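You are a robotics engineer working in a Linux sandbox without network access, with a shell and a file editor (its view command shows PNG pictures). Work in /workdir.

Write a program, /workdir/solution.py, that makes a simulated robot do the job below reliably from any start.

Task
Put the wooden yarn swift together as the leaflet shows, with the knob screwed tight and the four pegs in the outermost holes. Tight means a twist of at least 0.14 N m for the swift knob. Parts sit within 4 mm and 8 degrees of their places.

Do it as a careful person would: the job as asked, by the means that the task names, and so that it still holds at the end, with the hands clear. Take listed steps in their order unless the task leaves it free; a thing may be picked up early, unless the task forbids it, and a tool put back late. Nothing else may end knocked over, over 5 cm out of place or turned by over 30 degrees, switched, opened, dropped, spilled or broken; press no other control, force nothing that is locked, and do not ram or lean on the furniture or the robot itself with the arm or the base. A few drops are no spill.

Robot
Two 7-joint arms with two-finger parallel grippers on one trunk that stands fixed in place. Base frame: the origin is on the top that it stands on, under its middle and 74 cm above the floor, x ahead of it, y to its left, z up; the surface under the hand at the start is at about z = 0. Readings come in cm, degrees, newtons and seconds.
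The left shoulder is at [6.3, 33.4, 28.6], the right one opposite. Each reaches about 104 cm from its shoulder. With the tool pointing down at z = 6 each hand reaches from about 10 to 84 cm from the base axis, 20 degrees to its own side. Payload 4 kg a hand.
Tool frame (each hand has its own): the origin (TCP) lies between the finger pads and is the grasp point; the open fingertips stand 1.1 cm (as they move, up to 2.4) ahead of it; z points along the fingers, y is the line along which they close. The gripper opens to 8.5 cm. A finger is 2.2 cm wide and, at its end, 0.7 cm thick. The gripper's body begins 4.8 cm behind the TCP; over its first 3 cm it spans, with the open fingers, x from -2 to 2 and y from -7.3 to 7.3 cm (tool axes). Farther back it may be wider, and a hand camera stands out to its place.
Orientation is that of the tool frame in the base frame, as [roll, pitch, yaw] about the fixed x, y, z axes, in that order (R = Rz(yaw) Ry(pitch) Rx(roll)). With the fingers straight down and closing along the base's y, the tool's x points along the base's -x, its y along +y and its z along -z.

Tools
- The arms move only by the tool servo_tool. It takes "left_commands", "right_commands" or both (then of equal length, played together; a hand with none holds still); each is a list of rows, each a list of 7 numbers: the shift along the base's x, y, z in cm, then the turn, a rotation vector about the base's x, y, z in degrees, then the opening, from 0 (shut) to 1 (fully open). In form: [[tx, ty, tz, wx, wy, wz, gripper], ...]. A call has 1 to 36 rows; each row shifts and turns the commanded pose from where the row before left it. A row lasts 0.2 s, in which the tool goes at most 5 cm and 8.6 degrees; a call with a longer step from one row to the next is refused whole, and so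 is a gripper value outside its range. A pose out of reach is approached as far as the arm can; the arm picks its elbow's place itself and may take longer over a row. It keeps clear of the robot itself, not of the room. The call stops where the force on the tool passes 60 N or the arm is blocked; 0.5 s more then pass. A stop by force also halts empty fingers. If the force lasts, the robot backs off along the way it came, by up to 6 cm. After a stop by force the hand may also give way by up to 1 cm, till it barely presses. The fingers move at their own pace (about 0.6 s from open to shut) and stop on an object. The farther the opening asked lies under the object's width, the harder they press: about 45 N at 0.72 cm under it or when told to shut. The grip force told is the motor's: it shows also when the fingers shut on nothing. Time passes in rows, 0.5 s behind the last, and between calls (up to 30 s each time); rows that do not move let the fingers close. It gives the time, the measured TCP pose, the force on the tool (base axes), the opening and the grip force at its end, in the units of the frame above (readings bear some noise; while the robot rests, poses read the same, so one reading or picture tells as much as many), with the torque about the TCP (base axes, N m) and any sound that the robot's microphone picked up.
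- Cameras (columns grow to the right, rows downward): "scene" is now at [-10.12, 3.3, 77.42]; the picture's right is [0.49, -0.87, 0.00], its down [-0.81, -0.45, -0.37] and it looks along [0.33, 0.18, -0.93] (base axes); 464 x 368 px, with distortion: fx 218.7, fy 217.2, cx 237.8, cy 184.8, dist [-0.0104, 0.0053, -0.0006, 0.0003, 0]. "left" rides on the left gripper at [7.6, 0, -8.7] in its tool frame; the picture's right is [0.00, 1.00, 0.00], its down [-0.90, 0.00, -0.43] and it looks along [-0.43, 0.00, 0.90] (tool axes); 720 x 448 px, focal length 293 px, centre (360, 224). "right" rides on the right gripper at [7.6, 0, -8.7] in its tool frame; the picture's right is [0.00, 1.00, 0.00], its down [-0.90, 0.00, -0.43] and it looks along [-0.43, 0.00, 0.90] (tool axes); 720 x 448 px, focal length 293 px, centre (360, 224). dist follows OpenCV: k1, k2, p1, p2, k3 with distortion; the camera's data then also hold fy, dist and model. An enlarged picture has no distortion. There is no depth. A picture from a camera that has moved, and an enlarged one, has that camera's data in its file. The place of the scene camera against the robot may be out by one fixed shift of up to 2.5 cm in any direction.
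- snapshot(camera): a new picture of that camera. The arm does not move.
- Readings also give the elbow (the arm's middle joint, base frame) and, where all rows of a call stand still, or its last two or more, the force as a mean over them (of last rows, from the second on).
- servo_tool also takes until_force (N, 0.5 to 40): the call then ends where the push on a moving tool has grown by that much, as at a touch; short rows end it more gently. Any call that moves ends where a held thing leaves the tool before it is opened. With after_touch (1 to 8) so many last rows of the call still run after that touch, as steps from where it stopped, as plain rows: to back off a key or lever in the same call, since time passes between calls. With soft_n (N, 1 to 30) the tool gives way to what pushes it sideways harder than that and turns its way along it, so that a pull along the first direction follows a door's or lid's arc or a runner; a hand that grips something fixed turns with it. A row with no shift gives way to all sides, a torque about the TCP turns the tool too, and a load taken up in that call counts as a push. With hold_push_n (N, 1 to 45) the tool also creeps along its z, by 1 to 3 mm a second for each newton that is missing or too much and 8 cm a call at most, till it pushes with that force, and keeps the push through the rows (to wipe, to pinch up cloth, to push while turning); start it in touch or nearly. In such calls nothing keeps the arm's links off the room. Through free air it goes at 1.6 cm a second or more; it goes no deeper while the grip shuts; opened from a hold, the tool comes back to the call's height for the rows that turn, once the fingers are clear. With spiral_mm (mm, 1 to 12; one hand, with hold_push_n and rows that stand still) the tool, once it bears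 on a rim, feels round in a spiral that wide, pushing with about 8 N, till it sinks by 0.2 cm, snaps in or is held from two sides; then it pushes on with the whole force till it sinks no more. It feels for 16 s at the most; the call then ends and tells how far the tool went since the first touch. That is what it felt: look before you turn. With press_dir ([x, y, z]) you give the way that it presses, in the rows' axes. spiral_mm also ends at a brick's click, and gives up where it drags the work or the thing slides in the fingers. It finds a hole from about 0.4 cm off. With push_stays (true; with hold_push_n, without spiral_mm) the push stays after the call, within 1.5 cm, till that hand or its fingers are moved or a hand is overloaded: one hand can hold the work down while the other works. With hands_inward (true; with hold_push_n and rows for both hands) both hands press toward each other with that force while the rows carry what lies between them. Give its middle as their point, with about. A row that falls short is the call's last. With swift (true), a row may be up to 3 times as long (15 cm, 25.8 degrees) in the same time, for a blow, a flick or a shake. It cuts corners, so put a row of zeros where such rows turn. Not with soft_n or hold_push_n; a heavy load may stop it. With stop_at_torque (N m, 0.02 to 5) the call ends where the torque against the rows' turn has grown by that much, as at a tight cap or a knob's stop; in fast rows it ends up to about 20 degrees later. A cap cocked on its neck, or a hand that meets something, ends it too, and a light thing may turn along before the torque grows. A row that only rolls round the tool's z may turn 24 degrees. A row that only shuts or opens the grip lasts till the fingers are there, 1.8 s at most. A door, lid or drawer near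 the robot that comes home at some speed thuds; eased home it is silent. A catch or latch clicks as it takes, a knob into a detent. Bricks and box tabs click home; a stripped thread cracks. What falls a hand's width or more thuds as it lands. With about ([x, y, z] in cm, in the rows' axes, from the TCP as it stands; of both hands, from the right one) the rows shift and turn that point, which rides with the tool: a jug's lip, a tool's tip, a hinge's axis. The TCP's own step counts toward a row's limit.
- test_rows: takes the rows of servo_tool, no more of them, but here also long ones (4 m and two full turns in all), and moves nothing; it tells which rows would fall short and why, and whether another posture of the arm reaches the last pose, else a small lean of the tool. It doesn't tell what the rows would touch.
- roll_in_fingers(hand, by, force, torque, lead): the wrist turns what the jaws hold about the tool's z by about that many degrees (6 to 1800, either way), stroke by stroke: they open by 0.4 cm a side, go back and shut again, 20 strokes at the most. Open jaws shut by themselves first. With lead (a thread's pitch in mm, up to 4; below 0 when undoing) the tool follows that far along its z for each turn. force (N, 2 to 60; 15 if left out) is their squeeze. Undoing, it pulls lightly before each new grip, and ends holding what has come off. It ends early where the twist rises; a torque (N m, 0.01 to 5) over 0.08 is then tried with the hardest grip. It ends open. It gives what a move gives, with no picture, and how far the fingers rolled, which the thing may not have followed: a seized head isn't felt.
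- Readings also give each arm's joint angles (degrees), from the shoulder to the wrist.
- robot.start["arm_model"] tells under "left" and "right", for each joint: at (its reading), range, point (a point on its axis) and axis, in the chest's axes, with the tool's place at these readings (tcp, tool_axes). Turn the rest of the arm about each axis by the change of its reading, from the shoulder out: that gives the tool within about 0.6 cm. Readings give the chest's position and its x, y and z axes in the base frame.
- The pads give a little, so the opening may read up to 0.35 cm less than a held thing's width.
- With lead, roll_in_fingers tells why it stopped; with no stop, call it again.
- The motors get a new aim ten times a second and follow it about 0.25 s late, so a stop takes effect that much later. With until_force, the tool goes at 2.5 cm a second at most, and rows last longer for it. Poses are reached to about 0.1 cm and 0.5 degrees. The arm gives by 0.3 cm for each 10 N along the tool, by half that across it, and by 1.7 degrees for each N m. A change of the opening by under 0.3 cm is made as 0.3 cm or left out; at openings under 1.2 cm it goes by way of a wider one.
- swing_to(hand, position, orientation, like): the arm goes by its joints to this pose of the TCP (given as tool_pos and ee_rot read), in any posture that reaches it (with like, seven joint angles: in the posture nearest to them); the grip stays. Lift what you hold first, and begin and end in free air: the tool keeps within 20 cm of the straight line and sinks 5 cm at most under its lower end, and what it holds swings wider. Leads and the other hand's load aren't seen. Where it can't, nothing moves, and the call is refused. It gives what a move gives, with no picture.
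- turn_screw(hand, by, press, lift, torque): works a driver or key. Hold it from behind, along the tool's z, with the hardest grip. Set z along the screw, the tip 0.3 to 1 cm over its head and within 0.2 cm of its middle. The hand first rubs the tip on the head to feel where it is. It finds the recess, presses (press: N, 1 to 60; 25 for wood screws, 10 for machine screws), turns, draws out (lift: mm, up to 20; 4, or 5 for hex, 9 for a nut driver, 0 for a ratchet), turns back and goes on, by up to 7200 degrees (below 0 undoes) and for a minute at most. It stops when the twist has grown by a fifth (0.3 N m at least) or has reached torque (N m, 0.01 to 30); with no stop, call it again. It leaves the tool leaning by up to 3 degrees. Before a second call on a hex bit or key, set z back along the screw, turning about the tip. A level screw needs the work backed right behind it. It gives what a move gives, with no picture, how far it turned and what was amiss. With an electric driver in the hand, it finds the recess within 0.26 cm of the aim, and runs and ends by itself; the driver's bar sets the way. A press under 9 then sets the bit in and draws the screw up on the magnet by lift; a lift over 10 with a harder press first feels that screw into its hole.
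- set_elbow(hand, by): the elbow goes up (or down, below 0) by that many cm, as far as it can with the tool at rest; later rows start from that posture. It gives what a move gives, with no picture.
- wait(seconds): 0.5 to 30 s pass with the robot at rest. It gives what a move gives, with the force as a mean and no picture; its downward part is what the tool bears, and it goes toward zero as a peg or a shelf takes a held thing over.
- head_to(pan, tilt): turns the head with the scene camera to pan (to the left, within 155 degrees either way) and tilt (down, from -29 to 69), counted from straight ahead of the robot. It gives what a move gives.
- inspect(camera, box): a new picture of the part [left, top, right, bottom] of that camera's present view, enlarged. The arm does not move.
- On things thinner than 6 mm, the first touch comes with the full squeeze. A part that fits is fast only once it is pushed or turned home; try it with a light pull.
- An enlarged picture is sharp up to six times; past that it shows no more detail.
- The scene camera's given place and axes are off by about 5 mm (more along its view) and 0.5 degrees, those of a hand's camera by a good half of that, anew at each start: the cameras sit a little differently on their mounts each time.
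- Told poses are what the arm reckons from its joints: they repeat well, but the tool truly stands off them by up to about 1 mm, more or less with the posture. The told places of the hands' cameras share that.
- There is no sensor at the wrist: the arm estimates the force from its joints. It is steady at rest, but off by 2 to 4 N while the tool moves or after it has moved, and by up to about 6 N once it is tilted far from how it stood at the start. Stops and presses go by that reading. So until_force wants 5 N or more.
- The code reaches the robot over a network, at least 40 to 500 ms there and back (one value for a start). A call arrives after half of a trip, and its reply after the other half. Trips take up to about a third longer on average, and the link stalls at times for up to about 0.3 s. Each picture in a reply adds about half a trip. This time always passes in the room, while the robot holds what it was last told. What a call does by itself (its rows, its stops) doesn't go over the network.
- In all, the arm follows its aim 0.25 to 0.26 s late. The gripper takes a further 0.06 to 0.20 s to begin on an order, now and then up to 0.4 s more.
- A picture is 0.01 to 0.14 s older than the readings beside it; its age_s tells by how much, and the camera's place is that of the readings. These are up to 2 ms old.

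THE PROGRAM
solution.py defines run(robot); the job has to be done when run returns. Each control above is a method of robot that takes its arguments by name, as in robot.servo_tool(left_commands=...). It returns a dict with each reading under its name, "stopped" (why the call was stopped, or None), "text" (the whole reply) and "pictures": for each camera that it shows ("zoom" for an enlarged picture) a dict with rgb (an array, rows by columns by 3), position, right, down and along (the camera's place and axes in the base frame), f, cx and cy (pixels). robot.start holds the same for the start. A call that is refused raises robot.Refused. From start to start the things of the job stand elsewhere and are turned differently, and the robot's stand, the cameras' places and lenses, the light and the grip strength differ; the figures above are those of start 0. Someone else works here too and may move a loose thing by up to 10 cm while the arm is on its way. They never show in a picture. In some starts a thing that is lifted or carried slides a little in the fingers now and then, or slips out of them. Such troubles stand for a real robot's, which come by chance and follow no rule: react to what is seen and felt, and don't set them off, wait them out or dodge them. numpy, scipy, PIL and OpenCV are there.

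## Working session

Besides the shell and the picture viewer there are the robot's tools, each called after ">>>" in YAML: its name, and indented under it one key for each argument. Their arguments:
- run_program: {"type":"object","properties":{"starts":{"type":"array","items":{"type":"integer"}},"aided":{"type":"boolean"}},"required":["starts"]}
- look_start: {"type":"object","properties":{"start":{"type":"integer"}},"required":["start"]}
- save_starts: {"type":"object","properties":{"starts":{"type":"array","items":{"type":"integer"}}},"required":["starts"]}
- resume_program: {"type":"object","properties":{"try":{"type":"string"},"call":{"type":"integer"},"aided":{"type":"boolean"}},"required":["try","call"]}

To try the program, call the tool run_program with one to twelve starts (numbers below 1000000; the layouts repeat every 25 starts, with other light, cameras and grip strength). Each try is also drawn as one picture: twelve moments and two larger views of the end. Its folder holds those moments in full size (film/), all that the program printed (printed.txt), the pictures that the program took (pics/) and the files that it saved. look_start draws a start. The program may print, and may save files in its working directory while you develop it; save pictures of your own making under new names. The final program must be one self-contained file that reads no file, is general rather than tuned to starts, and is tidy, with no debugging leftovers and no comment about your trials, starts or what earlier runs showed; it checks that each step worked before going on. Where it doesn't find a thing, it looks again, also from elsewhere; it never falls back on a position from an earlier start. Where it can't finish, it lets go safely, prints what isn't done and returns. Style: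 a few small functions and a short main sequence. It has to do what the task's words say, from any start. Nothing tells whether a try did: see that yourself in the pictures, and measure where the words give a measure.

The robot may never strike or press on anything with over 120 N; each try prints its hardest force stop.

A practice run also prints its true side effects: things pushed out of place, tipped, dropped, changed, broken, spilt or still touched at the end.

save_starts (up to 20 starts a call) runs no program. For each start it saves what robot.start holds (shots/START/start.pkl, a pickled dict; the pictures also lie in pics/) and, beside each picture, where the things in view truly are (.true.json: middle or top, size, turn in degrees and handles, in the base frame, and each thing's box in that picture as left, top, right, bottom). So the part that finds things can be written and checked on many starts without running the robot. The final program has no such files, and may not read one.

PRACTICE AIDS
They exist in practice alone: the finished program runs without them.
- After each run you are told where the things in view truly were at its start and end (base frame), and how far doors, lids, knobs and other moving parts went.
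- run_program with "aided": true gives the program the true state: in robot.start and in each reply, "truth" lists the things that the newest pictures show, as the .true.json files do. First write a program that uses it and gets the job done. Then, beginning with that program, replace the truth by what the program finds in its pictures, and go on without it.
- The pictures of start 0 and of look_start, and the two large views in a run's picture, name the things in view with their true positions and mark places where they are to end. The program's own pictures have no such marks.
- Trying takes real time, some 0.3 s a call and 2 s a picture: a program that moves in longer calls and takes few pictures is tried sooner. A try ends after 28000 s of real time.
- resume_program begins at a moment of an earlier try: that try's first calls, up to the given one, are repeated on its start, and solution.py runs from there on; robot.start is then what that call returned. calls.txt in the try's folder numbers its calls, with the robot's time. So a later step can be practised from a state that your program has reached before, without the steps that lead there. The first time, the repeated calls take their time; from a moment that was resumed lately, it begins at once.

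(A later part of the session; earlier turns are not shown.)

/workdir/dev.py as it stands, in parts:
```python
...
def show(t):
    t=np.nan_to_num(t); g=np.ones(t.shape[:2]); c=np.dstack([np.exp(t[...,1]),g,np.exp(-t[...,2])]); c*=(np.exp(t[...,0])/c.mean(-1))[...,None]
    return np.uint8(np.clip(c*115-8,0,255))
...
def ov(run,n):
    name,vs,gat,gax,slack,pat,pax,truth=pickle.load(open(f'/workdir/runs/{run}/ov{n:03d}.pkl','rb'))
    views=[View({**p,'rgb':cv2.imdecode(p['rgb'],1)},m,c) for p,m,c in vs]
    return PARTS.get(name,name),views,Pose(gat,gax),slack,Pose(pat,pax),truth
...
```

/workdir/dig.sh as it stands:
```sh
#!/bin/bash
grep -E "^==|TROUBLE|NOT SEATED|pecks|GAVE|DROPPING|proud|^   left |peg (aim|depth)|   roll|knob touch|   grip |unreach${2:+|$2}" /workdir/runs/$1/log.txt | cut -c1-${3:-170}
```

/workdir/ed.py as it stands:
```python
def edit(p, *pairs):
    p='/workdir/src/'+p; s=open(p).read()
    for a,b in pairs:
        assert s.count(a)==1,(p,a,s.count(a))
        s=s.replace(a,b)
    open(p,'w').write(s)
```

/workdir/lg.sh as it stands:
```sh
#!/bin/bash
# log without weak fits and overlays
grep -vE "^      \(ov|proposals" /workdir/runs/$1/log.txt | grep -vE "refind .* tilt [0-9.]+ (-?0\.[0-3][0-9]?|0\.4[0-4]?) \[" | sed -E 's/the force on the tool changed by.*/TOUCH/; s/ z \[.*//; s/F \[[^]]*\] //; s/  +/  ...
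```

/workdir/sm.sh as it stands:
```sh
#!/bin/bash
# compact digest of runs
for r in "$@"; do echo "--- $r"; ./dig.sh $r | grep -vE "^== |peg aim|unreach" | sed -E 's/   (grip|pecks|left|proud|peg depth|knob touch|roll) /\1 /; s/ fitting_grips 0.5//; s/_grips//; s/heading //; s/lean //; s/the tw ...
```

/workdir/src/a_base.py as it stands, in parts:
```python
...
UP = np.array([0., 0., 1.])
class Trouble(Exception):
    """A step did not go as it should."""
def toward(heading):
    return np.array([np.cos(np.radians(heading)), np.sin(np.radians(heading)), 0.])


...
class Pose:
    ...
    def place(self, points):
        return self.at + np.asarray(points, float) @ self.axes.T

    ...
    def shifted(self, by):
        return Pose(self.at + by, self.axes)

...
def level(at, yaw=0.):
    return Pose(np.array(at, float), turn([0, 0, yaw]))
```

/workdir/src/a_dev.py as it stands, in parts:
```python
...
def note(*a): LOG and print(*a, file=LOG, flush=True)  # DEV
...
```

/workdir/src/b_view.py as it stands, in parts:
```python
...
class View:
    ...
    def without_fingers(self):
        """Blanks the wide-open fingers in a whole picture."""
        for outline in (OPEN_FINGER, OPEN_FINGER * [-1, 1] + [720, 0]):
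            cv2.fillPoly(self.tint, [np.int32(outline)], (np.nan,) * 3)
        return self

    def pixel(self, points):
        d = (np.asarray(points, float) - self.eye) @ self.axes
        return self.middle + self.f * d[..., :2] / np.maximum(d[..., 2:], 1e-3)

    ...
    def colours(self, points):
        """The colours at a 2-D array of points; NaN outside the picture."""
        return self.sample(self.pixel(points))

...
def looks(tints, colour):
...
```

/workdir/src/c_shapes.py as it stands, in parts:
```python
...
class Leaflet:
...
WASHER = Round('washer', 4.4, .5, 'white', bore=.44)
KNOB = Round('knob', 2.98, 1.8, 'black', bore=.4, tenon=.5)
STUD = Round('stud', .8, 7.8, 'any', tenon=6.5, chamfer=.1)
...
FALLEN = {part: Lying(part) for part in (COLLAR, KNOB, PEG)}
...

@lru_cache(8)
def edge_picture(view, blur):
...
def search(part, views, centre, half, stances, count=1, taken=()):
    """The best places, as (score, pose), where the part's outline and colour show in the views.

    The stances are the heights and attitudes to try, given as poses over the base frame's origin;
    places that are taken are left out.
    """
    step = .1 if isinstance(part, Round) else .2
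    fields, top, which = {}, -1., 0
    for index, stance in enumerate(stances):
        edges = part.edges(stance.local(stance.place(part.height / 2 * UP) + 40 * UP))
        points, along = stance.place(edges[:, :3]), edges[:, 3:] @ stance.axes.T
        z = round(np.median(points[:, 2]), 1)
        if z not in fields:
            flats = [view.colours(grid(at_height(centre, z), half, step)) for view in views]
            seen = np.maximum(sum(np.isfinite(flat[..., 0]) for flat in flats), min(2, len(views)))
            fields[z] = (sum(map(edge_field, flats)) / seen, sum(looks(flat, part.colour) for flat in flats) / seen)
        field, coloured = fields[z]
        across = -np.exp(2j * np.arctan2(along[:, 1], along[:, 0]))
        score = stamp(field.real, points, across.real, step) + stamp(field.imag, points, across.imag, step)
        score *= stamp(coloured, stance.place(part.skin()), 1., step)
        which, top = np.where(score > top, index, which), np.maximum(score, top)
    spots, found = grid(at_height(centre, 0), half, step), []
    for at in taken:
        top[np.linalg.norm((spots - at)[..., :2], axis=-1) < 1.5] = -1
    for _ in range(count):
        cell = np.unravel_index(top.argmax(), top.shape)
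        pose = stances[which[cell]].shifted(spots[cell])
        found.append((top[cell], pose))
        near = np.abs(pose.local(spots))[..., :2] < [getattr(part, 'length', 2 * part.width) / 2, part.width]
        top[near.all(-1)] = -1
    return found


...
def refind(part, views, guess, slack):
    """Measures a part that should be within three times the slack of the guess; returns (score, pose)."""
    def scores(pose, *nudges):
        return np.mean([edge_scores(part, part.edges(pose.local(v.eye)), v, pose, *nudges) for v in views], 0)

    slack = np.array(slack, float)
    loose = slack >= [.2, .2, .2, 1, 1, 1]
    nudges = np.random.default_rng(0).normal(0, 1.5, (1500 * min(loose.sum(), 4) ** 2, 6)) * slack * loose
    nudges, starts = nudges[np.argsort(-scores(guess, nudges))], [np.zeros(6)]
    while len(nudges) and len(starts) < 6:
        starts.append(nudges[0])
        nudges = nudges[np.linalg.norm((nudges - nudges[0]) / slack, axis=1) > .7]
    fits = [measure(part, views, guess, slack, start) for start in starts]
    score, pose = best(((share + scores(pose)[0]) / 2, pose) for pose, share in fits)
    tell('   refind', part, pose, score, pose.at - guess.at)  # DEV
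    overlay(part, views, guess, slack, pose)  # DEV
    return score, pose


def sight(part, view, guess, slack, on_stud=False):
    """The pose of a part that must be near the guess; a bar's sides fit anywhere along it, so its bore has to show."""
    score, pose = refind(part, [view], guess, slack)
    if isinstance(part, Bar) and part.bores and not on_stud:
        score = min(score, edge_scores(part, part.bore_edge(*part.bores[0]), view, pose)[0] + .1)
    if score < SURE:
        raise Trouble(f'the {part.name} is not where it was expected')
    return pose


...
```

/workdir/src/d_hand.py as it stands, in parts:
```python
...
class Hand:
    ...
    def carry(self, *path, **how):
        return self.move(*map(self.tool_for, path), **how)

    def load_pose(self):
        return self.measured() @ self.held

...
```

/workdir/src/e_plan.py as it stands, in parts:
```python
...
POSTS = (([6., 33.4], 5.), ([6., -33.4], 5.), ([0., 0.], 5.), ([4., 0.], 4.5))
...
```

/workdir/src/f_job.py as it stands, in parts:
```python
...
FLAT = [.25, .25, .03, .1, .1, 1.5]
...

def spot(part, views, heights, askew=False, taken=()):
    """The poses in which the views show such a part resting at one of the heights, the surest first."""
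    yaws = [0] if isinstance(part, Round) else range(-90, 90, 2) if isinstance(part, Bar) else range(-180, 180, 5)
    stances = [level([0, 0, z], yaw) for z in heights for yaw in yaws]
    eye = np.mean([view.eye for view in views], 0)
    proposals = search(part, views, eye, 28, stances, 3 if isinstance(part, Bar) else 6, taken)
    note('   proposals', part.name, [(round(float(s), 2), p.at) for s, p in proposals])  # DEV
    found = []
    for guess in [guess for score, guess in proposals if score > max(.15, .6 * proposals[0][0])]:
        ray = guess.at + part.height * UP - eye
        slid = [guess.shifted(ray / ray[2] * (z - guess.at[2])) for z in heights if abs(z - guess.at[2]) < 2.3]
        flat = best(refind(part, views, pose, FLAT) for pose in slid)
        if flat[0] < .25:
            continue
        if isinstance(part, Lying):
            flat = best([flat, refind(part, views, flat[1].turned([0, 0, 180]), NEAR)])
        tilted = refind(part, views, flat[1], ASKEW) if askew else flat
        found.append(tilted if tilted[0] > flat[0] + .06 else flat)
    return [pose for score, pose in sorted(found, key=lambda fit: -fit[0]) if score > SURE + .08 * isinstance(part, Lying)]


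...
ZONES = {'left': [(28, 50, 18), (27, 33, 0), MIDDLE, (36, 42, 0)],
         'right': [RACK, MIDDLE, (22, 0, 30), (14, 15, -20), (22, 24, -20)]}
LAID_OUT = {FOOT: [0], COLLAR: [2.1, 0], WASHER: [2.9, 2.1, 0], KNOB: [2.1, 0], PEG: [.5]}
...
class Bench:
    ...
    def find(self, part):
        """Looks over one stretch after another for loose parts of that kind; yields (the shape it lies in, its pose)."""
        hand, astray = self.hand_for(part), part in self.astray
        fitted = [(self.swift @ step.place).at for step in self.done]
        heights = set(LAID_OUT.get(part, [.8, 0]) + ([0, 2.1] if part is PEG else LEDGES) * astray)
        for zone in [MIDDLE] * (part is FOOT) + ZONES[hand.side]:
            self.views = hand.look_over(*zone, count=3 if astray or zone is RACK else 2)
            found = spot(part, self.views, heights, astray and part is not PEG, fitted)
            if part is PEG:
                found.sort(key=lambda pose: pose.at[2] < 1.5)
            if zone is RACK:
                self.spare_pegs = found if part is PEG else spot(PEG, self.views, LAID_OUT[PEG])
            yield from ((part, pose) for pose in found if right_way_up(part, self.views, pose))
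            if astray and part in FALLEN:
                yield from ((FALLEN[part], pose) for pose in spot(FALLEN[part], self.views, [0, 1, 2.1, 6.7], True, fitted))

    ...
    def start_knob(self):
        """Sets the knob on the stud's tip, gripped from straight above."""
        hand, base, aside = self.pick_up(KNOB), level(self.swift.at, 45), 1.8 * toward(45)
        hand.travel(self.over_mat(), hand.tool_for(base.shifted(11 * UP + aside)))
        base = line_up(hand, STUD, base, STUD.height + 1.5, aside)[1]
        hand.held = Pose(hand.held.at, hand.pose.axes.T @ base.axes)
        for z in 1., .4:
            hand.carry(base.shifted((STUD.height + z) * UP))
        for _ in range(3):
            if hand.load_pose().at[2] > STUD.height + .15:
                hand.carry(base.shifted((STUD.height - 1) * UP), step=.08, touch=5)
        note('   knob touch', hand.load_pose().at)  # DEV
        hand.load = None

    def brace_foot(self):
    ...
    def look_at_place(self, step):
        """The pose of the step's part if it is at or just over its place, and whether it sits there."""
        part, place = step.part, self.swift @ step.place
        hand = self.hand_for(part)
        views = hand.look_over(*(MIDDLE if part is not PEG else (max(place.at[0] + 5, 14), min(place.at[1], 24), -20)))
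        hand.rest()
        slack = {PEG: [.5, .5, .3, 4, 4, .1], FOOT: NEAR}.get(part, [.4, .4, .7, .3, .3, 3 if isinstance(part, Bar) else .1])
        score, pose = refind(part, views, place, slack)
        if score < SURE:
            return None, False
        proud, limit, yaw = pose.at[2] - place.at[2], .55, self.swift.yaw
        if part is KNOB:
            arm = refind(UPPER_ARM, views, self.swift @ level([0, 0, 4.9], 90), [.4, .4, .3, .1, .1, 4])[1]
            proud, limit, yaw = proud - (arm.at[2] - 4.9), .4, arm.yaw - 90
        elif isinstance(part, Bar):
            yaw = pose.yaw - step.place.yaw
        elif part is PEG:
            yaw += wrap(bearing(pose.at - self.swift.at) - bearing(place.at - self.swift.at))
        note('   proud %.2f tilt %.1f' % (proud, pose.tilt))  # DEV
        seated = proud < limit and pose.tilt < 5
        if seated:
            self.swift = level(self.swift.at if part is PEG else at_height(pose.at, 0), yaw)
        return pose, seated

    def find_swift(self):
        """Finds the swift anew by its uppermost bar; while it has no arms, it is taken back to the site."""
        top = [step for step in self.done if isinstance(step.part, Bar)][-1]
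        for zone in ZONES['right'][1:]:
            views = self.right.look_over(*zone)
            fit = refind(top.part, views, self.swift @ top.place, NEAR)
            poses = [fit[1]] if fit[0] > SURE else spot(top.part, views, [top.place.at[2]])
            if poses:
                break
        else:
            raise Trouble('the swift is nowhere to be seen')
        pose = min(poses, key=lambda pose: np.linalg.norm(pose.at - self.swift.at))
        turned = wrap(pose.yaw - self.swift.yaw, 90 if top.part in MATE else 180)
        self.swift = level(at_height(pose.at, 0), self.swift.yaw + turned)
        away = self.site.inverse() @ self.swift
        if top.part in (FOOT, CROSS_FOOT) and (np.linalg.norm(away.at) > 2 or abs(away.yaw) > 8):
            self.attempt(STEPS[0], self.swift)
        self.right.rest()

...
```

View /workdir/pics/a.jpg

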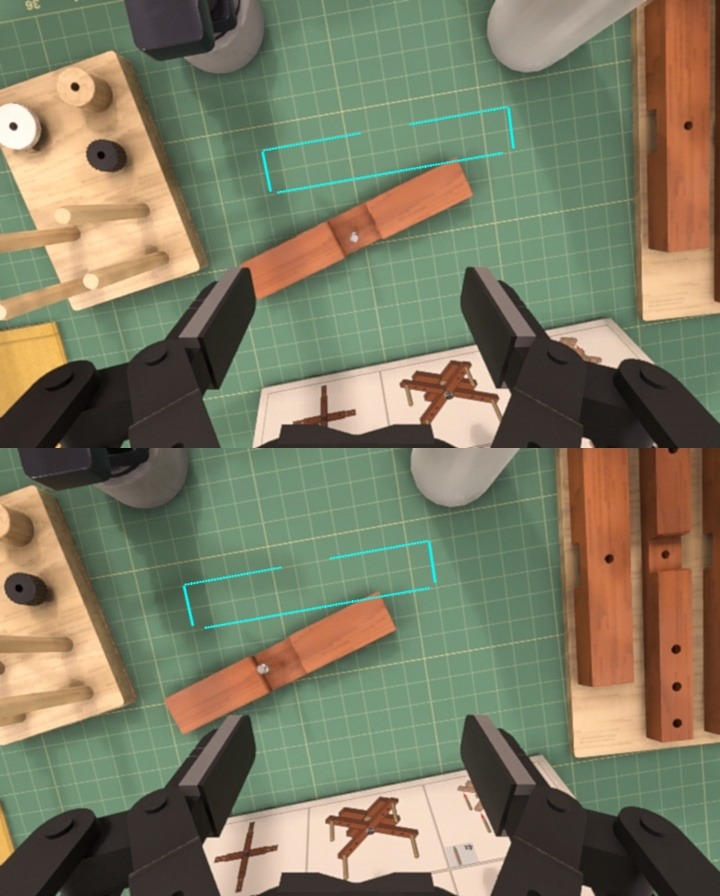

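```bash
cd /workdir && for r in runs/0{29,30,37,39,40}_start*; do grep -B12 -A4 "knob touch" $r/log.txt | grep -v "(ov" | grep -E "refind (knob|stud)|stopped in row|knob touch|roll" | sed -E 's/q \[[^]]*\] //; s/the force.*//; s/\| true.*//; s/yaw [-0-9.]+ //; s/refind //; s/ +/ /g; s/the twist.*//; s/\. r (servo|roll_) [0-9.]+//; s/stopped in//; s/\(right hand\)://' | tr '\n' ';' | cut -c1-330; echo " <$(basename $r)"; done; ls runs/040_start110/film
```

```text
 knob [19.07 17.14 9.4 ] tilt 0.2 0.89 [-0.08 -0. 0.09] ; stud [17.98 15.76 -0. ] tilt 0.0 0.87 [ 0.15 -0.04 -0. ] ;  [17.97 15.72 10.3 ] F [-2.2 -0.4 2.3] w 2.95  row 11  ; knob touch [17.91 15.72 7.64];  [17.94 15.57 9.97] F [-2.1 -0.5 2.2] w 4.49 ;  [17.98 15.53 9.74] F [-0.4 -0.5 1.7] w 4.49 ;
 <029_start6
 knob [19.67 16.82 9.41] tilt 0.7 0.86 [-0.11 -0. 0.13] ; stud [18.3 15.55 -0. ] tilt 0.0 0.9 [-0.08 -0.01 -0. ] ;  [18.31 15.48 10.19] F [0.8 0.3 3.4] w 3.08  row 9  ; knob touch [18.24 15.52 7.66];  [18.31 15.37 9.93] F [0.4 0.5 1.3] w 4.6 ;  [18.33 15.45 9.79] F [ 1. -0.5 -0.2] w 4.6 ;
 <030_start7
 knob [18.95 16.5 9.27] tilt 0.8 0.86 [0.06 0.07 0.03] ; stud [17.66 15.33 0. ] tilt 0.0 0.91 [-0.03 0.12 0. ] ;  [17.58 15.3 10.24] F [ 0.1 -1.3 0.4] w 3.08  row 12  ; knob touch [17.62 15.35 7.57];  [17.63 15.27 9.9 ] F [0.3 1.7 0.2] w 4.56 ;  [17.61 15.27 9.66] F [ 1. -0.8 -1.2] w 4.56 ;
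 <030_start8
 knob [19.37 16.73 9.36] tilt 0.4 0.87 [-0.07 0.03 0.11] ; stud [18.11 15.53 -0. ] tilt 0.0 0.92 [-0.07 -0.01 -0. ] ;  [18.18 15.52 10.33] F [1.5 2.8 0.2] w 2.97  row 10  ; knob touch [18.09 15.54 7.69];  [18.17 15.48 9.99] F [ 0.9 2.2 -0.8] w 4.47 ;  [18.19 15.44 9.76] F [-1.4 3.8 -0.1] w 4.47 ;
 <030_start9
 knob [19.43 16.52 9.36] tilt 0.9 0.85 [-0.03 0.05 0.06] ; stud [18.04 15.31 -0. ] tilt 0.0 0.88 [-0.18 -0.01 -0. ] ;  [18.06 15.3 10.2 ] F [ 0.4 -0.1 1. ] w 3.0  row 12  ; knob touch [18.04 15.38 7.56];  [18.17 15.21 9.77] F [-0.1 0. -1.4] w 4.51 ;  [18.15 15.17 9.62] F [-0.9 0.1 -0.3] w 4.51 ;
 <037_start10
 knob [19.22 16.74 9.4 ] tilt 0.5 0.89 [-0.02 0.03 0.13] ; stud [17.87 15.58 -0. ] tilt 0.0 0.91 [-0.14 0.13 -0. ] ;  [17.95 15.54 10.17] F [0.3 1.3 2.7] w 3.04  row 10  ; knob touch [17.91 15.56 7.65];  [17.86 15.46 9.68] F [0. 2.1 0.6] w 4.52 ;  [17.82 15.41 9.55] F [0.1 2.3 1.5] w 4.52 ;
 <037_start11
 knob [19.29 16.74 9.32] tilt 0.9 0.84 [-0.04 0.03 0.05] ; stud [18.03 15.47 -0. ] tilt 0.0 0.91 [ 0. -0.05 -0. ] ;  [18.05 15.43 10.25] F [-0.6 1.3 0.2] w 3.0  row 12  ; knob touch [18.01 15.45 7.62];  [18.04 15.3 9.93] F [-0.4 0.9 -1.1] w 4.48 ;  [17.99 15.31 9.65] F [ 0.2 0.8 -1.9] w 4.48 ;
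 <039_start100
 knob [19.58 16.46 9.34] tilt 0.3 0.86 [-0.02 -0.02 0.09] ; stud [18.2 15.26 -0. ] tilt 0.0 0.88 [-0.1 -0.04 -0. ] ;  [18.18 15.26 10.24] F [1.3 0.7 1.9] w 3.07  row 12  ; knob touch [18.16 15.24 7.62];  [18.13 15.26 9.87] F [ 0.9 0.5 -0.3] w 4.56 ;  [18.04 15.15 9.6 ] F [1. 2. 0.1] w 4.56 ;
 <039_start101
 knob [19.28 16.68 9.37] tilt 0.4 0.88 [-0.03 0.02 0.1 ] ; stud [17.91 15.53 -0. ] tilt 0.0 0.87 [-0.1 0.14 -0. ] ;  [17.9 15.44 10.16] F [-0.2 0.9 1. ] w 3.04  row 11  ; knob touch [17.91 15.52 7.61];  [17.97 15.42 9.82] F [-1. 0.5 0.2] w 4.52 ;  [17.97 15.42 9.62] F [0.3 0.7 0.3] w 4.55 ;
 <039_start102
 knob [19.43 16.62 9.39] tilt 0.4 0.84 [0.03 0.07 0.08] ; stud [18.07 15.38 -0. ] tilt 0.0 0.89 [-0.14 0.1 -0. ] ;  [18.1 15.34 10.19] F [ 0.8 -2.9 2.5] w 3.04  row 11  ; knob touch [18.09 15.39 7.6 ];  [18.15 15.26 9.87] F [-0.6 -2.7 0.6] w 4.52 ;  [18.04 15.14 9.66] F [ 0.2 -0.6 0.8] w 4.52 ;
 <039_start103
 knob [19.15 16.67 9.39] tilt 0.6 0.9 [0.01 0.04 0.11] ; stud [17.88 15.54 -0. ] tilt 0.0 0.89 [-0.07 0.18 -0. ] ;  [17.88 15.48 10.22] F [1.2 2.6 0.7] w 3.04  row 11  ; knob touch [17.9 15.49 7.65];  [17.97 15.39 9.93] F [ 0.7 1.9 -0.2] w 4.47 ;  [17.91 15.33 9.7 ] F [-0.2 -0.2 -2.1] w 4.47 ;
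 <040_start104
 <040_start105
 knob [19.07 16.52 9.37] tilt 0.3 0.9 [0. 0.05 0.13] ; stud [17.94 15.48 -0. ] tilt 0.0 0.88 [ 0.07 0.3 -0. ] ;  [17.94 15.39 10.22] F [ 0.4 -0.3 -0.8] w 2.96  row 11  ; knob touch [17.95 15.42 7.67];  [17.93 15.35 9.82] F [ 0.5 0.1 -1.3] w 4.52 ;  [17.9 15.37 9.63] F [ 1.1 0.5 -0.2] w 4.52 ;
 <040_start106
 knob [19.15 16.6 9.33] tilt 0.5 0.85 [-0.01 -0.02 0.06] ; stud [17.98 15.46 -0. ] tilt 0.0 0.92 [ 0.05 0.11 -0. ] ;  [18.07 15.47 10.27] F [-0.5 -1.2 1.4] w 3.08  row 11  ; knob touch [18.02 15.41 7.63];  [17.92 15.53 10.05] F [-0.5 -0.1 0.9] w 4.55 ;  [17.87 15.49 9.85] F [-0.6 -1.4 -0.1] w 4.55 ;
 <040_start107
 knob [19.51 16.78 9.3 ] tilt 0.5 0.86 [-0.04 0.02 0.02] ; stud [18.14 15.55 -0. ] tilt 0.0 0.92 [-0.06 -0.05 -0. ] ;  [18.16 15.55 10.29] F [1.3 0.1 0.3] w 3.08  row 12  ; knob touch [18.12 15.57 7.58];  [18.15 15.45 9.93] F [ 1.4 -0.8 -0.6] w 4.55 ;  [18.16 15.49 9.8 ] F [-0.9 0.5 -1.1] w 4.55 ;
 <040_start108
 knob [19.07 16.51 9.4 ] tilt 0.4 0.91 [0.02 0.01 0.13] ; stud [17.97 15.45 -0. ] tilt 0.0 0.86 [ 0.11 0.25 -0. ] ;  [17.94 15.46 10.24] F [-1.2 -1. 1.3] w 3.08  row 11  ; knob touch [17.96 15.49 7.67];  [17.86 15.37 9.83] F [-0.2 -2.8 -1.5] w 4.67 ;  [17.81 15.31 9.62] F [ 0.1 -0.8 -0.5] w 4.56 ;
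 <040_start109
 knob [19.27 17.02 9.33] tilt 0.6 0.86 [-0.16 -0.06 0.09] ; stud [18.15 15.8 -0. ] tilt 0.0 0.9 [ 0.12 0. -0. ] ;  [18.28 15.93 10.49] F [-1.9 -2.5 -1. ] w 3.0  row 9  ; knob touch [18.13 15.86 7.89];  [18.45 15.93 10.78] F [-1.1 -0.2 -0.7] w 2.01 the grip shut on nothing; roll 310.0 the grip shut on nothing;
 <040_start110
 knob [18.99 16.27 9.36] tilt 0.2 0.91 [0.03 0.03 0.08] ; stud [17.75 15.09 -0. ] tilt 0.0 0.88 [ 0.01 0.04 -0. ] ;  [17.74 15.11 10.18] F [-0.1 0. -0.6] w 3.03  row 11  ; knob touch [17.74 15.11 7.63];  [17.59 14.94 9.85] F [-0.3 -1.3 -1.1] w 4.52 ;  [17.53 14.98 9.77] F [ 0.5 0.2 -0.3] w 4.56 ;
 <040_start111
 <040_start112
 <040_start125
 <040_start126
 knob [19.17 16.76 9.4 ] tilt 0.3 0.89 [-0.01 0.06 0.08] ; stud [17.98 15.63 -0. ] tilt 0.0 0.89 [ 0. 0.19 -0. ] ;  [17.96 15.57 10.18] F [ 0. -0.5 -0.7] w 3.04  row 12  ; knob touch [17.96 15.63 7.6 ];  [17.96 15.56 9.78] F [ 0.6 -1. -1.7] w 4.56 ;  [17.8 15.42 9.57] F [-0.5 0.7 -0.6] w 4.56 ;
 <040_start127
00_0s.png
01_48s.png
02_73s.png
03_112s.png
04_162s.png
05_204s.png
06_294s.png
07_369s.png
08_567s.png
09_866s.png
10_962s.png
11_1083s.png
```

```bash
cd /workdir && grep -B12 "knob touch" runs/040_start110/log.txt | grep -E "refind|ov" | cut -c1-100; grep -A200 "knob touch" runs/040_start110/log.txt | grep -A1 -E "refind knob|proposals (fallen )?knob" | grep -v "^--" | sed -E 's/array//g; s/ +/ /g' | cut -c1-230 | head -50
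```

```text
   refind knob [19.27 17.02  9.33] yaw 45.1 tilt 0.6 0.86 [-0.16 -0.06  0.09] 
      (ov055)
   refind stud [18.15 15.8  -0.  ] yaw 45.0 tilt 0.0 0.9 [ 0.12  0.   -0.  ] 
      (ov056)
 refind knob [18.91 15.5 6.59] yaw -89.1 tilt 0.0 0.39 [ 0.89 -0.3 -0.21] 
 (ov057)
 proposals knob [(0.28, ([ 2.95, -3.05, 4.4 ])), (0.22, ([1.95, 0.75, 0. ])), (0.2, ([5.45, 2.35, 6.7 ])), (0.19, ([ 9.85, -31.45, 0. ])), (0.18, ([40.75, 4.45, 0. ])), (0.18, ([ 8.95, -34.55, 0. ]))]
 refind knob [ 0.93 -1.98 2.21] yaw 0.0 tilt 0.0 0.24 [-0.44 0.42 0.01] 
 (ov059)
 refind knob [ 2.92 -2.93 4.4 ] yaw -0.0 tilt 0.0 0.25 [-0.03 0.12 0. ] 
 (ov060)
 refind knob [1.93 0.78 0. ] yaw 0.0 tilt 0.0 0.15 [-0.02 0.03 0. ] 
 (ov061)
 refind knob [2.53 0.41 0.8 ] yaw -0.0 tilt 0.0 0.12 [ 0.06 -0.04 -0. ] 
 (ov062)
 refind knob [ 3.3 -0.04 2.1 ] yaw -0.0 tilt 0.0 0.19 [-0.01 -0. 0. ] 
 (ov063)
 refind knob [ 3.34 -0.1 2.2 ] yaw -0.0 tilt 0.0 0.17 [-0.03 -0.03 -0. ] 
 (ov064)
 refind knob [5. 2.58 6.71] yaw 0.0 tilt 0.0 0.1 [-0.45 0.23 0.01] 
 (ov065)
 refind knob [ 9.91 -31.47 -0. ] yaw 0.0 tilt 0.0 0.22 [ 0.06 -0.02 -0. ] 
 (ov066)
 refind knob [ 10.3 -31.02 0.8 ] yaw 0.0 tilt 0.0 0.23 [ 0.13 -0.07 -0. ] 
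 (ov067)
 refind knob [ 10.66 -30.02 2.1 ] yaw 0.0 tilt 0.0 0.12 [-0.04 0.1 -0. ] 
 (ov068)
 refind knob [ 10.7 -29.94 2.2 ] yaw -0.0 tilt 0.0 0.14 [-0.03 0.13 -0. ] 
 (ov069)
 refind knob [40.68 4.43 -0. ] yaw -0.0 tilt 0.0 0.17 [-0.07 -0.02 -0. ] 
 (ov070)
 refind knob [40.32 4.11 0.8 ] yaw -0.0 tilt 0.0 0.15 [0.02 0.05 0. ] 
 (ov071)
 refind knob [40.08 3.28 2.1 ] yaw 0.0 tilt 0.0 0.17 [ 0.51 -0.14 0. ] 
 (ov072)
 refind knob [40.09 3.21 2.2 ] yaw 0.0 tilt 0.0 0.16 [ 0.58 -0.16 0. ] 
 (ov073)
 refind knob [ 8.97 -34.44 -0. ] yaw -0.0 tilt 0.0 0.16 [ 0.02 0.11 -0. ] 
 (ov074)
 refind knob [ 9.28 -33.92 0.8 ] yaw -0.0 tilt 0.0 0.11 [-0.01 0.05 -0. ] 
 (ov075)
 refind knob [ 9.55 -32.82 2.1 ] yaw 0.0 tilt 0.0 0.11 [-0.31 0.2 -0. ] 
 (ov076)
 refind knob [ 9.58 -32.75 2.2 ] yaw 0.0 tilt 0.0 0.11 [-0.32 0.21 -0. ] 
 (ov077)
 proposals fallen knob [(0.56, ([ 10.15, -30.85, 1. ])), (0.55, ([ 6.75, -0.65, 6.7 ])), (0.49, ([1.75, 0.35, 1. ])), (0.49, ([ 9.15, -34.05, 0. ])), (0.45, ([ 1.15, -0.65, 2.1 ])), (0.44, ([ 11.15, -30.25, 2.1 ]))]
 refind fallen knob [ 10.1 -31.83 0. ] yaw -5.3 tilt 0.0 0.23 [ 0.37 -0.32 0. ] 
 proposals knob [(0.22, ([-0.6, 1.3, 0. ])), (0.22, ([4.8, 4. , 6.7])), (0.21, ([ 9.8, 30.7, 0.8])), (0.18, ([ 5.2, -0.3, 6.7])), (0.15, ([19.8, 16.1, 6.7])), (0.13, ([ 0.6, -6.6, 0. ]))]
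 refind knob [-0.7 1.28 0. ] yaw 0.0 tilt 0.0 0.22 [-0.1 -0.02 0. ] 
 (ov100)
 refind knob [-0.04 1.54 0.8 ] yaw -0.0 tilt 0.0 0.23 [ 0.05 -0.16 0. ] 
 (ov101)
 refind knob [0.76 2. 2.1 ] yaw -0.0 tilt 0.0 0.25 [ 0.02 -0.36 0. ] 
 (ov102)
```

```bash
cd /workdir && python3 - <<'E'
from dev import *
a=cv2.imread('runs/040_start110/ov055.jpg')[80:380,200:520]; b=cv2.imread('runs/040_start110/ov056.jpg')[80:380,200:520]
ims=[cv2.resize(i,(480,450)) for i in (a,b)]
part,views,guess,slack,pose,truth=ov('040_start110',100)
row=[]
for v in views:
    u=np.int32(v.pixel([19,16,7.5])); im=v.picture['rgb'][u[1]-45:u[1]+45,u[0]-48:u[0]+48,::-1]; row.append(cv2.resize(im,(320,300),interpolation=cv2.INTER_CUBIC))
cv2.imwrite('pics/a.jpg',np.vstack([np.hstack(ims),np.hstack(row)]))
E
```

```text
(no output)
```

View /workdir/pics/a.jpg

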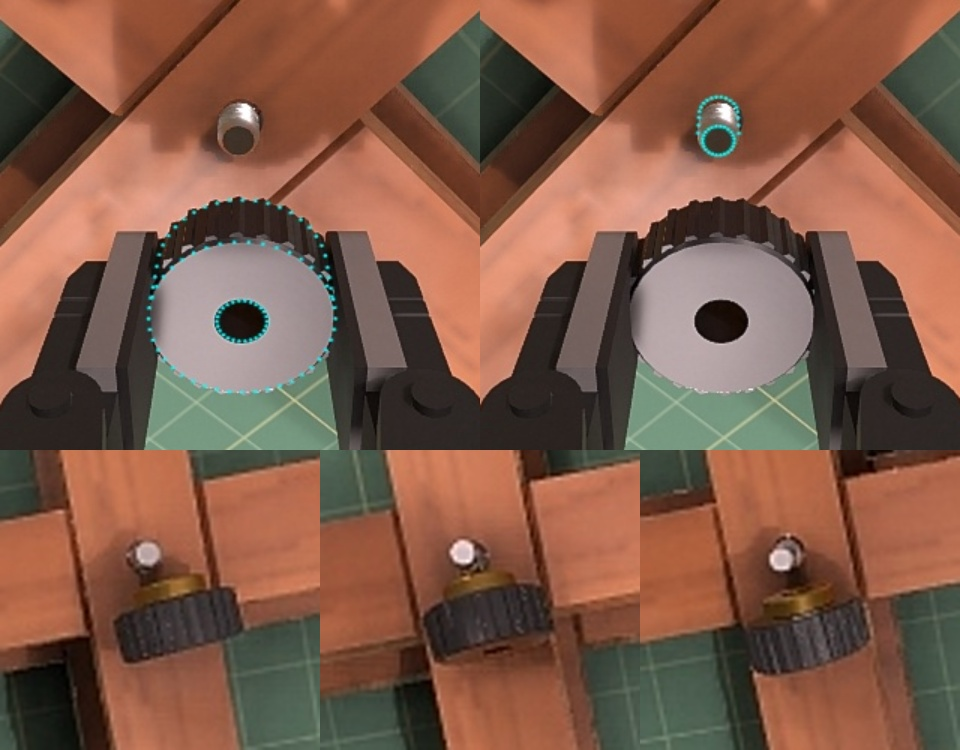

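```bash
cd /workdir && ./lg.sh 040_start110 170 | sed -n '/== knob/,$p' | sed -n '72,100p'; grep -A400 "knob touch" runs/040_start110/log.txt | grep -E "proposals fallen knob" | sed -E 's/array//g; s/ +/ /g' | cut -c1-230 | head -5; python3 - <<'E'
from dev import *
import dev; dev.tell=lambda *a:None
part,views,guess,slack,pose,truth=ov('040_start110',100)
views=[v.without_fingers() for v in views]
F=FALLEN[KNOB]
print(search(F,views,[19,16,0],6,[level([0,0,6.7],y) for y in range(-180,180,5)],2))
for yaw in (5,185):
    s,p=refind(F,views,level([19.3,16.1,6.7],yaw),FLAT); print(s,p.at,p.yaw)
E
```

```text
 . r servo 508.1 [19.02 19.99 23. ] q [ 41. 49. -54. 68. 18. 78. 84.] w 8.51 
 . r servo 535.6 [20.44 -3.93 23.06] q [ 12. 40. -72. 98. 22. 82. 120.] w 8.51 
 . r servo 537.0 [23.49 4.01 22.95] q [ 24. 47. -66. 82. 25. 89. 120.] w 8.51 
 . r servo 538.3 [14.94 4.99 22.97] q [ 30. 43. -67. 89. 22. 82. 111.] w 8.51 
 . r servo 569.8 [12.54 11.1 23.07] q [ 32. 34. -57. 96. 10. 60. 73.] w 8.51 
 . r servo 571.2 [15.57 19.03 22.96] q [ 41. 43. -52. 77. 14. 68. 73.] w 8.51 
 . r servo 572.5 [ 7.02 19.97 23.04] q [ 49. 41. -52. 81. 14. 64. 64.] w 8.51 
 . r servo 599.9 [20.5 20.01 23.03] q [ 39. 46. -51. 70. 15. 73. 77.] w 8.51 
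 . r servo 601.2 [23.43 27.93 22.95] q [ 50. 57. -47. 45. 18. 86. 80.] w 8.51 
 . r servo 602.5 [15.35 29.01 23.08] q [ 55. 53. -47. 52. 17. 79. 72.] w 8.51 ('right hand out of reach, approached as far as the arm can', 'row 3 (row 3: the arm would m
TROUBLE right hand: out of reach
 . r servo 606.6 [ 26.97 -26.12 22.03] q [-36. 34. -82. 115. 25. 82. 146.] w 8.51 
 . r swing 607.5 [ 27.05 -25.93 22.02] q [-36. 35. -83. 115. 26. 82. 144.] w 8.51 
 . l servo 608.9 [28.05 55.96 21.95] q [-82. 40. -68. 98. 32. 90. 160.] w 0.0 
 . l swing 609.7 [28. 56.02 21.93] q [-82. 40. -68. 98. 32. 90. 160.] w 0.0 
 . r servo 613.6 [24.44 10.89 23. ] q [ 25. 44. -58. 80. 16. 75. 91.] w 8.51 
 . r servo 614.9 [27.45 18.88 23.03] q [ 37. 53. -53. 59. 20. 85. 92.] w 8.51 
 . r servo 618.5 [ 26.99 -25.94 22.06] q [-36. 34. -82. 115. 25. 82. 146.] w 8.51 
 . r swing 619.4 [ 27.03 -26.04 22. ] q [-36. 35. -83. 115. 26. 82. 144.] w 8.51 
NOT SEATED
 . r servo 622.9 [24.53 10.99 23.05] q [ 26. 44. -58. 80. 17. 76. 91.] w 8.51 
 . r servo 624.2 [27.49 19. 22.96] q [ 37. 53. -53. 58. 20. 85. 92.] w 8.51 
 refind upper arm [17.6 15.79 4.91] yaw 0.8 tilt 0.0 0.77 [0.01 0. 0.01] 
 . r servo 629.3 [ 26.94 -26.05 22.01] q [-36. 34. -83. 115. 25. 81. 146.] w 8.51 
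 . r swing 630.2 [ 26.96 -26.02 22. ] q [-36. 34. -83. 115. 26. 82. 145.] w 8.51 
== knob
 . r servo 631.8 [ 27.56 -15.92 23.05] q [-17. 35. -75. 106. 20. 81. 129.] w 8.51 
 . r servo 633.3 [30.55 -8.05 22.97] q [ -1. 41. -68. 93. 22. 85. 124.] w 8.51 
 . r servo 634.7 [22.04 -7.08 22.96] q [ 1. 35. -72. 104. 17. 76. 117.] w 8.51 
 proposals fallen knob [(0.56, ([ 10.15, -30.85, 1. ])), (0.55, ([ 6.75, -0.65, 6.7 ])), (0.49, ([1.75, 0.35, 1. ])), (0.49, ([ 9.15, -34.05, 0. ])), (0.45, ([ 1.15, -0.65, 2.1 ])), (0.44, ([ 11.15, -30.25, 2.1 ]))]
 proposals fallen knob [(0.5, ([ 4.4, -0.1, 0. ])), (0.48, ([ 8.2, 30.9, 0. ])), (0.48, ([ 6.6, 30.5, 0. ])), (0.45, ([ 8.2, 32.5, 0. ])), (0.45, ([-1. , 2.5, 0. ])), (0.45, ([0.6, 4.1, 2.1]))]
 proposals fallen knob [(0.66, ([-6.67, 1.83, 0. ])), (0.64, ([-0.67, -3.17, 1. ])), (0.62, ([-6.47, 0.23, 0. ])), (0.57, ([0.53, 4.23, 1. ])), (0.56, ([ 5.93, 25.43, 6.7 ])), (0.56, ([-5.47, -0.77, 0. ]))]
 proposals fallen knob [(0.67, ([0.76, 3.98, 2.1 ])), (0.6, ([-0.44, 3.18, 1. ])), (0.6, ([-5.64, 1.78, 6.7 ])), (0.56, ([0.56, 2.18, 6.7 ])), (0.54, ([-1.24, -1.02, 1. ])), (0.54, ([ 9.56, 31.18, 2.1 ]))]
[(np.float32(0.40135682), Pose(at=array([20. , 16.2,  6.7]), axes=array([[-1.  ,  0.09,  0.  ],
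       [-0.09, -1.  , -0.  ],
       [-0.  ,  0.  ,  1.  ]]))), (np.float32(0.099907786), Pose(at=array([18.8, 15.8,  6.7]), axes=array([[-1.,  0.,  0.],
       [-0., -1., -0.],
       [-0.,  0.,  1.]])))]
0.5964911900638588 [19.42 16.22  6.7 ] 4.869929535889314
0.594623063824669 [19.91 16.27  6.7 ] -175.15142194844756
```

```bash
cd /workdir && ./sm.sh 040_start1{04,06,07,08,09,11,27}; grep -B14 -A1 "TROUBLE" runs/040_start111/log.txt | sed -E 's/q \[[^]]*\] //' | cut -c1-130; grep -B8 "TROUBLE" runs/040_start126/log.txt | sed -E 's/q \[[^]]*\] //'| cut -c1-130;  grep -B3 "TROUBLE.*slipped" runs/040_start10[49]/log.txt | sed -E 's/q \[[^]]*\] //; s/^runs.[^ ]*//'| cut -c1-230
```

```text
--- 040_start104
| swift foot 45 0 p0.01 | cross foot 5 22 TROUBLE left hand: the cross foot slipped out NOT SEATED | cross foot 5 22 k1 l0.00 p0.07 | collar 60 37 k1 l0.14 p0.13 | washer 60 37 k3 l-0.07 p0.02 | lower arm 5 22 k0 l-0.06 p-0.04 | upper arm 5 22 k0 l-0.06 p0.02 | knob -5 0 t 7.65 roll 373.0 OK p0.13 | peg 45 15 d 4.26 p-0.02 | peg 45 15 d 4.34 p0.09 | peg 45 15 d 4.30 p0.05 | peg 45 15 d 4.35 p-0.00 p-0.03 p-0.02 p0.07 
--- 040_start106
| swift foot 45 0 p0.01 | cross foot 5 22 k0 l0.01 p0.09 | collar 45 37 k0 l-0.11 p0.22 | washer 45 37 k0 l-0.05 p0.26 | lower arm 5 22 k0 l-0.01 p0.04 | upper arm 5 22 k0 l-0.06 p0.26 | knob 10 15 other 0.5 | knob 10 0 t 7.67 roll 373.0 OK p-0.12 | peg 45 15 d 4.22 p-0.04 | peg 45 15 d 4.94 d 4.32 p0.02 | peg 45 15 d 4.31 p0.04 | peg 45 15 d 4.17 p-0.06 p-0.10 p0.02 p0.00 
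--- 040_start107
| swift foot 45 0 p0.01 | cross foot -1 22 k0 l-0.05 p0.03 | collar 45 37 k2 l0.10 p0.07 | washer 45 37 k0 l-0.12 p-0.05 | lower arm -1 22 k1 l-0.10 p-0.06 | upper arm -1 22 k1 l-0.08 p0.14 | knob 10 15 other 0.5 | knob 55 0 t 7.63 roll 370.0 OK p0.17 | peg 30 15 d 4.25 p-0.02 | peg 45 15 d 4.26 p-0.08 | peg 45 15 d 4.32 p0.05 | peg 45 15 d 4.27 p-0.05 p0.03 p0.05 p-0.05 
--- 040_start108
| swift foot 45 0 p-0.00 | cross foot 1 22 k0 l-0.04 p0.13 | collar 60 37 k4 l-0.10 p0.07 | washer 60 37 k0 l-0.11 p-0.07 | lower arm 1 22 k1 l-0.00 p0.04 | upper arm 2 22 k4 l-0.09 p0.18 | knob 10 15 other 0.5 | knob 10 0 t 7.58 roll 380.0 OK p0.26 | peg 45 15 d 4.42 p-0.04 | peg 45 15 d 4.23 p-0.07 | peg 45 15 d 4.32 p0.04 | peg 45 15 d 4.29 p-0.12 p0.01 p-0.01 p-0.08 
--- 040_start109
| swift foot 45 0 p0.00 | cross foot 2 22 TROUBLE the cross foot is not where it was expected NOT SEATED | cross foot 1 22 k1 l-0.04 p0.13 | collar 45 37 k2 l0.12 p0.22 | washer 45 37 k0 l0.02 p0.30 | lower arm 2 22 k0 l0.01 p0.00 | upper arm 2 22 TROUBLE left hand: the upper arm slipped out NOT SEATED | upper arm 10 22 k0 l-0.01 p0.18 | knob -5 0 t 7.67 roll 399.0 OK p-0.07 | peg 30 15 d 4.33 p0.02 | peg 45 15 d 4.36 p0.03 | peg 45 15 d 4.35 p-0.01 | peg 45 15 d 4.26 p-0.00 p-0.01 p-0.01 p0.00 
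--- 040_start111
| swift foot 45 0 p0.01 | cross foot -2 22 k5 l0.04 p0.23 | collar 60 37 k5 l0.04 p0.15 | washer 60 37 k1 l0.05 p0.20 | lower arm -1 22 k0 l0.08 p0.13 | upper arm -1 22 k3 l0.05 p0.15 | knob 10 15 other 0.5 TROUBLE the knob is not where it was expected NOT SEATED | knob 40 15 other 0.5 | knob 10 0 t 7.63 roll 363.0 OK p0.08 | peg 45 15 d 4.29 p-0.01 | peg 45 15 d 4.25 p-0.06 | peg 45 15 d 4.27 p-0.01 | peg 45 15 d 4.25 p-0.04 p0.01 p0.04 p0.05 
--- 040_start127
| swift foot 45 0 p0.01 | cross foot -4 22 k0 l-0.03 p0.14 | collar 45 37 k0 l-0.10 p0.05 | washer 60 37 k0 l-0.13 p0.00 | lower arm -4 22 k1 l-0.04 p-0.02 | upper arm -4 22 k0 l-0.06 p0.31 | knob 10 15 other 0.5 | knob 10 0 t 7.6 roll 383.0 OK p0.03 | peg 45 15 d 4.37 p-0.03 | peg 45 15 d 4.33 p-0.06 | peg 45 15 d 4.31 p-0.04 | peg 45 15 d 4.30 p-0.05 p-0.05 p-0.07 p-0.01 
      (ov050)
   proposals peg [(0.89, array([ 26.37, -18.62,   0.5 ])), (0.86, array([ 20.87, -19.12,   0.5 ])), (0.82, array([ 25.67, -10.72, 
   refind peg [ 26.36 -18.65   0.5 ] yaw 0.0 tilt 0.0 0.79 [-0.01 -0.03  0.  ] 
      (ov051)
   refind peg [ 20.87 -19.13   0.5 ] yaw 0.0 tilt 0.0 0.76 [ 0.   -0.02 -0.  ] 
      (ov052)
   refind peg [ 25.64 -10.67   0.5 ] yaw 0.0 tilt 0.0 0.68 [-0.03  0.04  0.  ] 
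      (ov053)
   refind peg [ 20.17 -11.16   0.5 ] yaw 0.0 tilt 0.0 0.68 [-0.11  0.06 -0.  ] 
      (ov054)
   grip knob heading 10 lean 15 other_grips 0.5
      . r servo 445.7 [ 14.5  -12.18   9.29] F [-0.3 -0.2  0.7] w 4.83 
   refind knob [ 14.33 -13.45   2.1 ] yaw 10.0 tilt 0.0 0.1 [ 0.08 -1.24  0.  ] 
      (ov055)
TROUBLE the knob is not where it was expected
      . r servo 447.7 [ 14.52 -12.18   9.3 ] F [-0.2 -0.3  0.6] w 6.63 
      (ov000)
   grip swift foot heading 45 lean 0 fitting_grips 0.5
      . r servo 69.8 [15.93 13.68 11.96] F [ 0.5 -0.7 -0.5] w 2.56 
   refind swift foot [15.87 15.16  0.01] yaw -90.0 tilt 0.0 0.68 [-0.08  1.38 -0.01] 
      (ov001)
      . r servo 72.5 [15.9  15.14 11.43] F [-0.4 -0.6 -0.2] w 2.56 
      . r servo 75.6 [15.86 15.09  7.5 ] F [ 0.6 -0.6  0.7] w 2.56 
      . r servo 77.0 [15.87 15.09  7.51] F [ 0.6 -0.7  0.7] w 0.0 
TROUBLE the fingers missed the swift foot
      . l servo 108.3 [23.   45.11  3.7 ] F [1.4 2.4 0.9] w 4.39 
   carry spare 2.8 [[18.0, 45.0, 6.0], [24.0, 46.5, 6.0], [28.5, 40.5, 24.0], [28.5, 34.5, 30.0], [25.5, 28.5, 30.0], [21.0, 22.5, 12.0]]
      . l servo 110.3 [26.3  46.92 14.9 ] F [ 0.8  0.4 -0.5] w 0.0 stopped in row 6 (left hand): the held thing left the tool; the commanded pose is now the measured one
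 left hand: the cross foot slipped out
--
      . l servo 418.6 [23.82 57.11  3.69] F [-1.1 -1.8  1.3] w 3.4 
   carry spare 1.3 [[19.5, 57.0, 0.0], [25.5, 52.5, 18.0], [31.5, 49.5, 24.0], [33.0, 43.5, 36.0], [31.5, 37.5, 36.0], [25.5, 31.5, 36.0], [19.5, 25.5, 24.0], [18.0, 19.5, 0.0]]
      . l servo 420.9 [28.82 54.07 14.91] F [-1.6 -0.2 -0.6] w 0.0 stopped in row 7 (left hand): the held thing left the tool; the commanded pose is now the measured one ('heard', 'thud')
 left hand: the upper arm slipped out
```

```bash
cd /workdir && python3 - <<'E'
from ed import edit
edit('c_shapes.py',
("""    nudges, starts = nudges[np.argsort(-scores(guess, nudges))], [np.zeros(6)]
""","""    merit = np.concatenate([scores(guess, nudges[k:k + 750]) for k in range(0, len(nudges), 750)])
    nudges, starts = nudges[np.argsort(-merit)], [np.zeros(6)]
"""),
("""    places that are taken are left out.
""","""    circles that are taken, given as (middle, radius), are left out.
"""),
("""    for at in taken:
        top[np.linalg.norm((spots - at)[..., :2], axis=-1) < 1.5] = -1
""","""    for at, radius in taken:
        top[np.linalg.norm(spots[..., :2] - at[:2], axis=-1) < radius] = -1
"""),
("""def sight(part, view, guess, slack, on_stud=False):
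    \"\"\"The pose of a part that must be near the guess; a bar's sides fit anywhere along it, so its bore has to show.\"\"\"
    score, pose = refind(part, [view], guess, slack)
""","""def confirm(part, views, guess, slack):
    \"\"\"Like refind; but as a bar's outline also fits the mat's lines, no mat may show in its top or at its ends.\"\"\"
    score, pose = refind(part, views, guess, slack)
    if isinstance(part, Bar):
        skin, end = part.skin(), part.length / 2 - 1.3
        tints = np.concatenate([view.colours(pose.place(skin)[None]) for view in views])
        score *= 1 - max(looks(tints[:, stretch], 'green').sum() / max(1, looks(tints[:, stretch], 'any').sum())
                         for stretch in (slice(None), skin[:, 0] > end, skin[:, 0] < -end))
        note('      confirmed %.2f' % score)  # DEV
    return score, pose


def sight(part, view, guess, slack, on_stud=False):
    \"\"\"The pose of a part that must be near the guess; a bar's sides fit anywhere along it, so its bore has to show.\"\"\"
    score, pose = confirm(part, [view], guess, slack)
"""),
("bore=.4, tenon=.5)","bore=.4, tenon=.5, tenon_width=2.)"),
("@lru_cache(8)","@lru_cache(4)"))
edit('f_job.py',
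("""    proposals = search(part, views, eye, 28, stances, 3 if isinstance(part, Bar) else 6, taken)
""","""    taken = [(at, 1.5) for at in fitted] + [(at, radius + 2) for at, radius in POSTS]
    proposals = search(part, views, eye, 28, stances, 3 if isinstance(part, Bar) else 6, taken)
"""),
("askew=False, taken=()):","askew=False, fitted=()):"),
("[0, 1, 2.1, 6.7], True, fitted))","[0, 1, 2.1, 6.7], True))"),
("(22, 24, -20)]","(24, 21, -20)]"),
("        score, pose = refind(part, views, place, slack)","        score, pose = confirm(part, views, place, slack)"),
("            fit = refind(top.part, views,","            fit = confirm(top.part, views,"),
("""        for z in 1., .4:
            hand.carry(base.shifted((STUD.height + z) * UP))
        for _ in range(3):
            if hand.load_pose().at[2] > STUD.height + .15:
                hand.carry(base.shifted((STUD.height - 1) * UP), step=.08, touch=5)
        note('   knob touch', hand.load_pose().at)  # DEV
        hand.load = None
""","""        hand.carry(base.shifted((STUD.height + 1) * UP))
        for k in range(10):
            tip = base.shifted(STUD.height * UP + .04 * np.sqrt(k) * toward(137.5 * k))
            hand.carry(tip.shifted(.4 * UP))
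            hand.carry(tip.shifted(-UP), step=.08, touch=5)
            note('   knob touch', hand.load_pose().at)  # DEV
            if hand.load_pose().at[2] < STUD.height - .07 + .01 * k:
                hand.load = None
                return
        raise Trouble('the knob does not sit on the stud')
"""),
("""Sets the knob on the stud's tip, gripped from straight above.""","""Sets the knob, gripped from straight above, on the stud so that the stud's tip enters its bore."""))
E
python3 mem.py | head -5; python3 - <<'E'
from dev import *
import dev, glob; dev.tell=lambda *a:None
part,views,guess,slack,pose,truth=ov('040_start110',100)
views=[v.without_fingers() for v in views]
F=FALLEN[KNOB]
for yaw in (5,185):
    s,p=refind(F,views,level([19.6,16.1,6.7],yaw),FLAT); print(s,p.at,p.yaw)
print([(p.at,p.yaw,p.tilt) for p in spot(F,views,[0,1,2.1,6.7],True)])
E
```

```text
base rss 96
refind FLAT peak MB 44 cpu 2.1 rss 156
0.8282401065170172
refind ASKEW peak MB 39 cpu 3.0 rss 157
0.8321275219451292
0.5809378735227064 [19.42 16.21  6.7 ] 4.885684046582222
0.5807705254431544 [19.92 16.11  6.7 ] -175.4455969509058
[(array([19.42, 16.2 ,  6.7 ]), np.float64(3.3370519558943412), np.float64(0.0029686421766858886))]
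```

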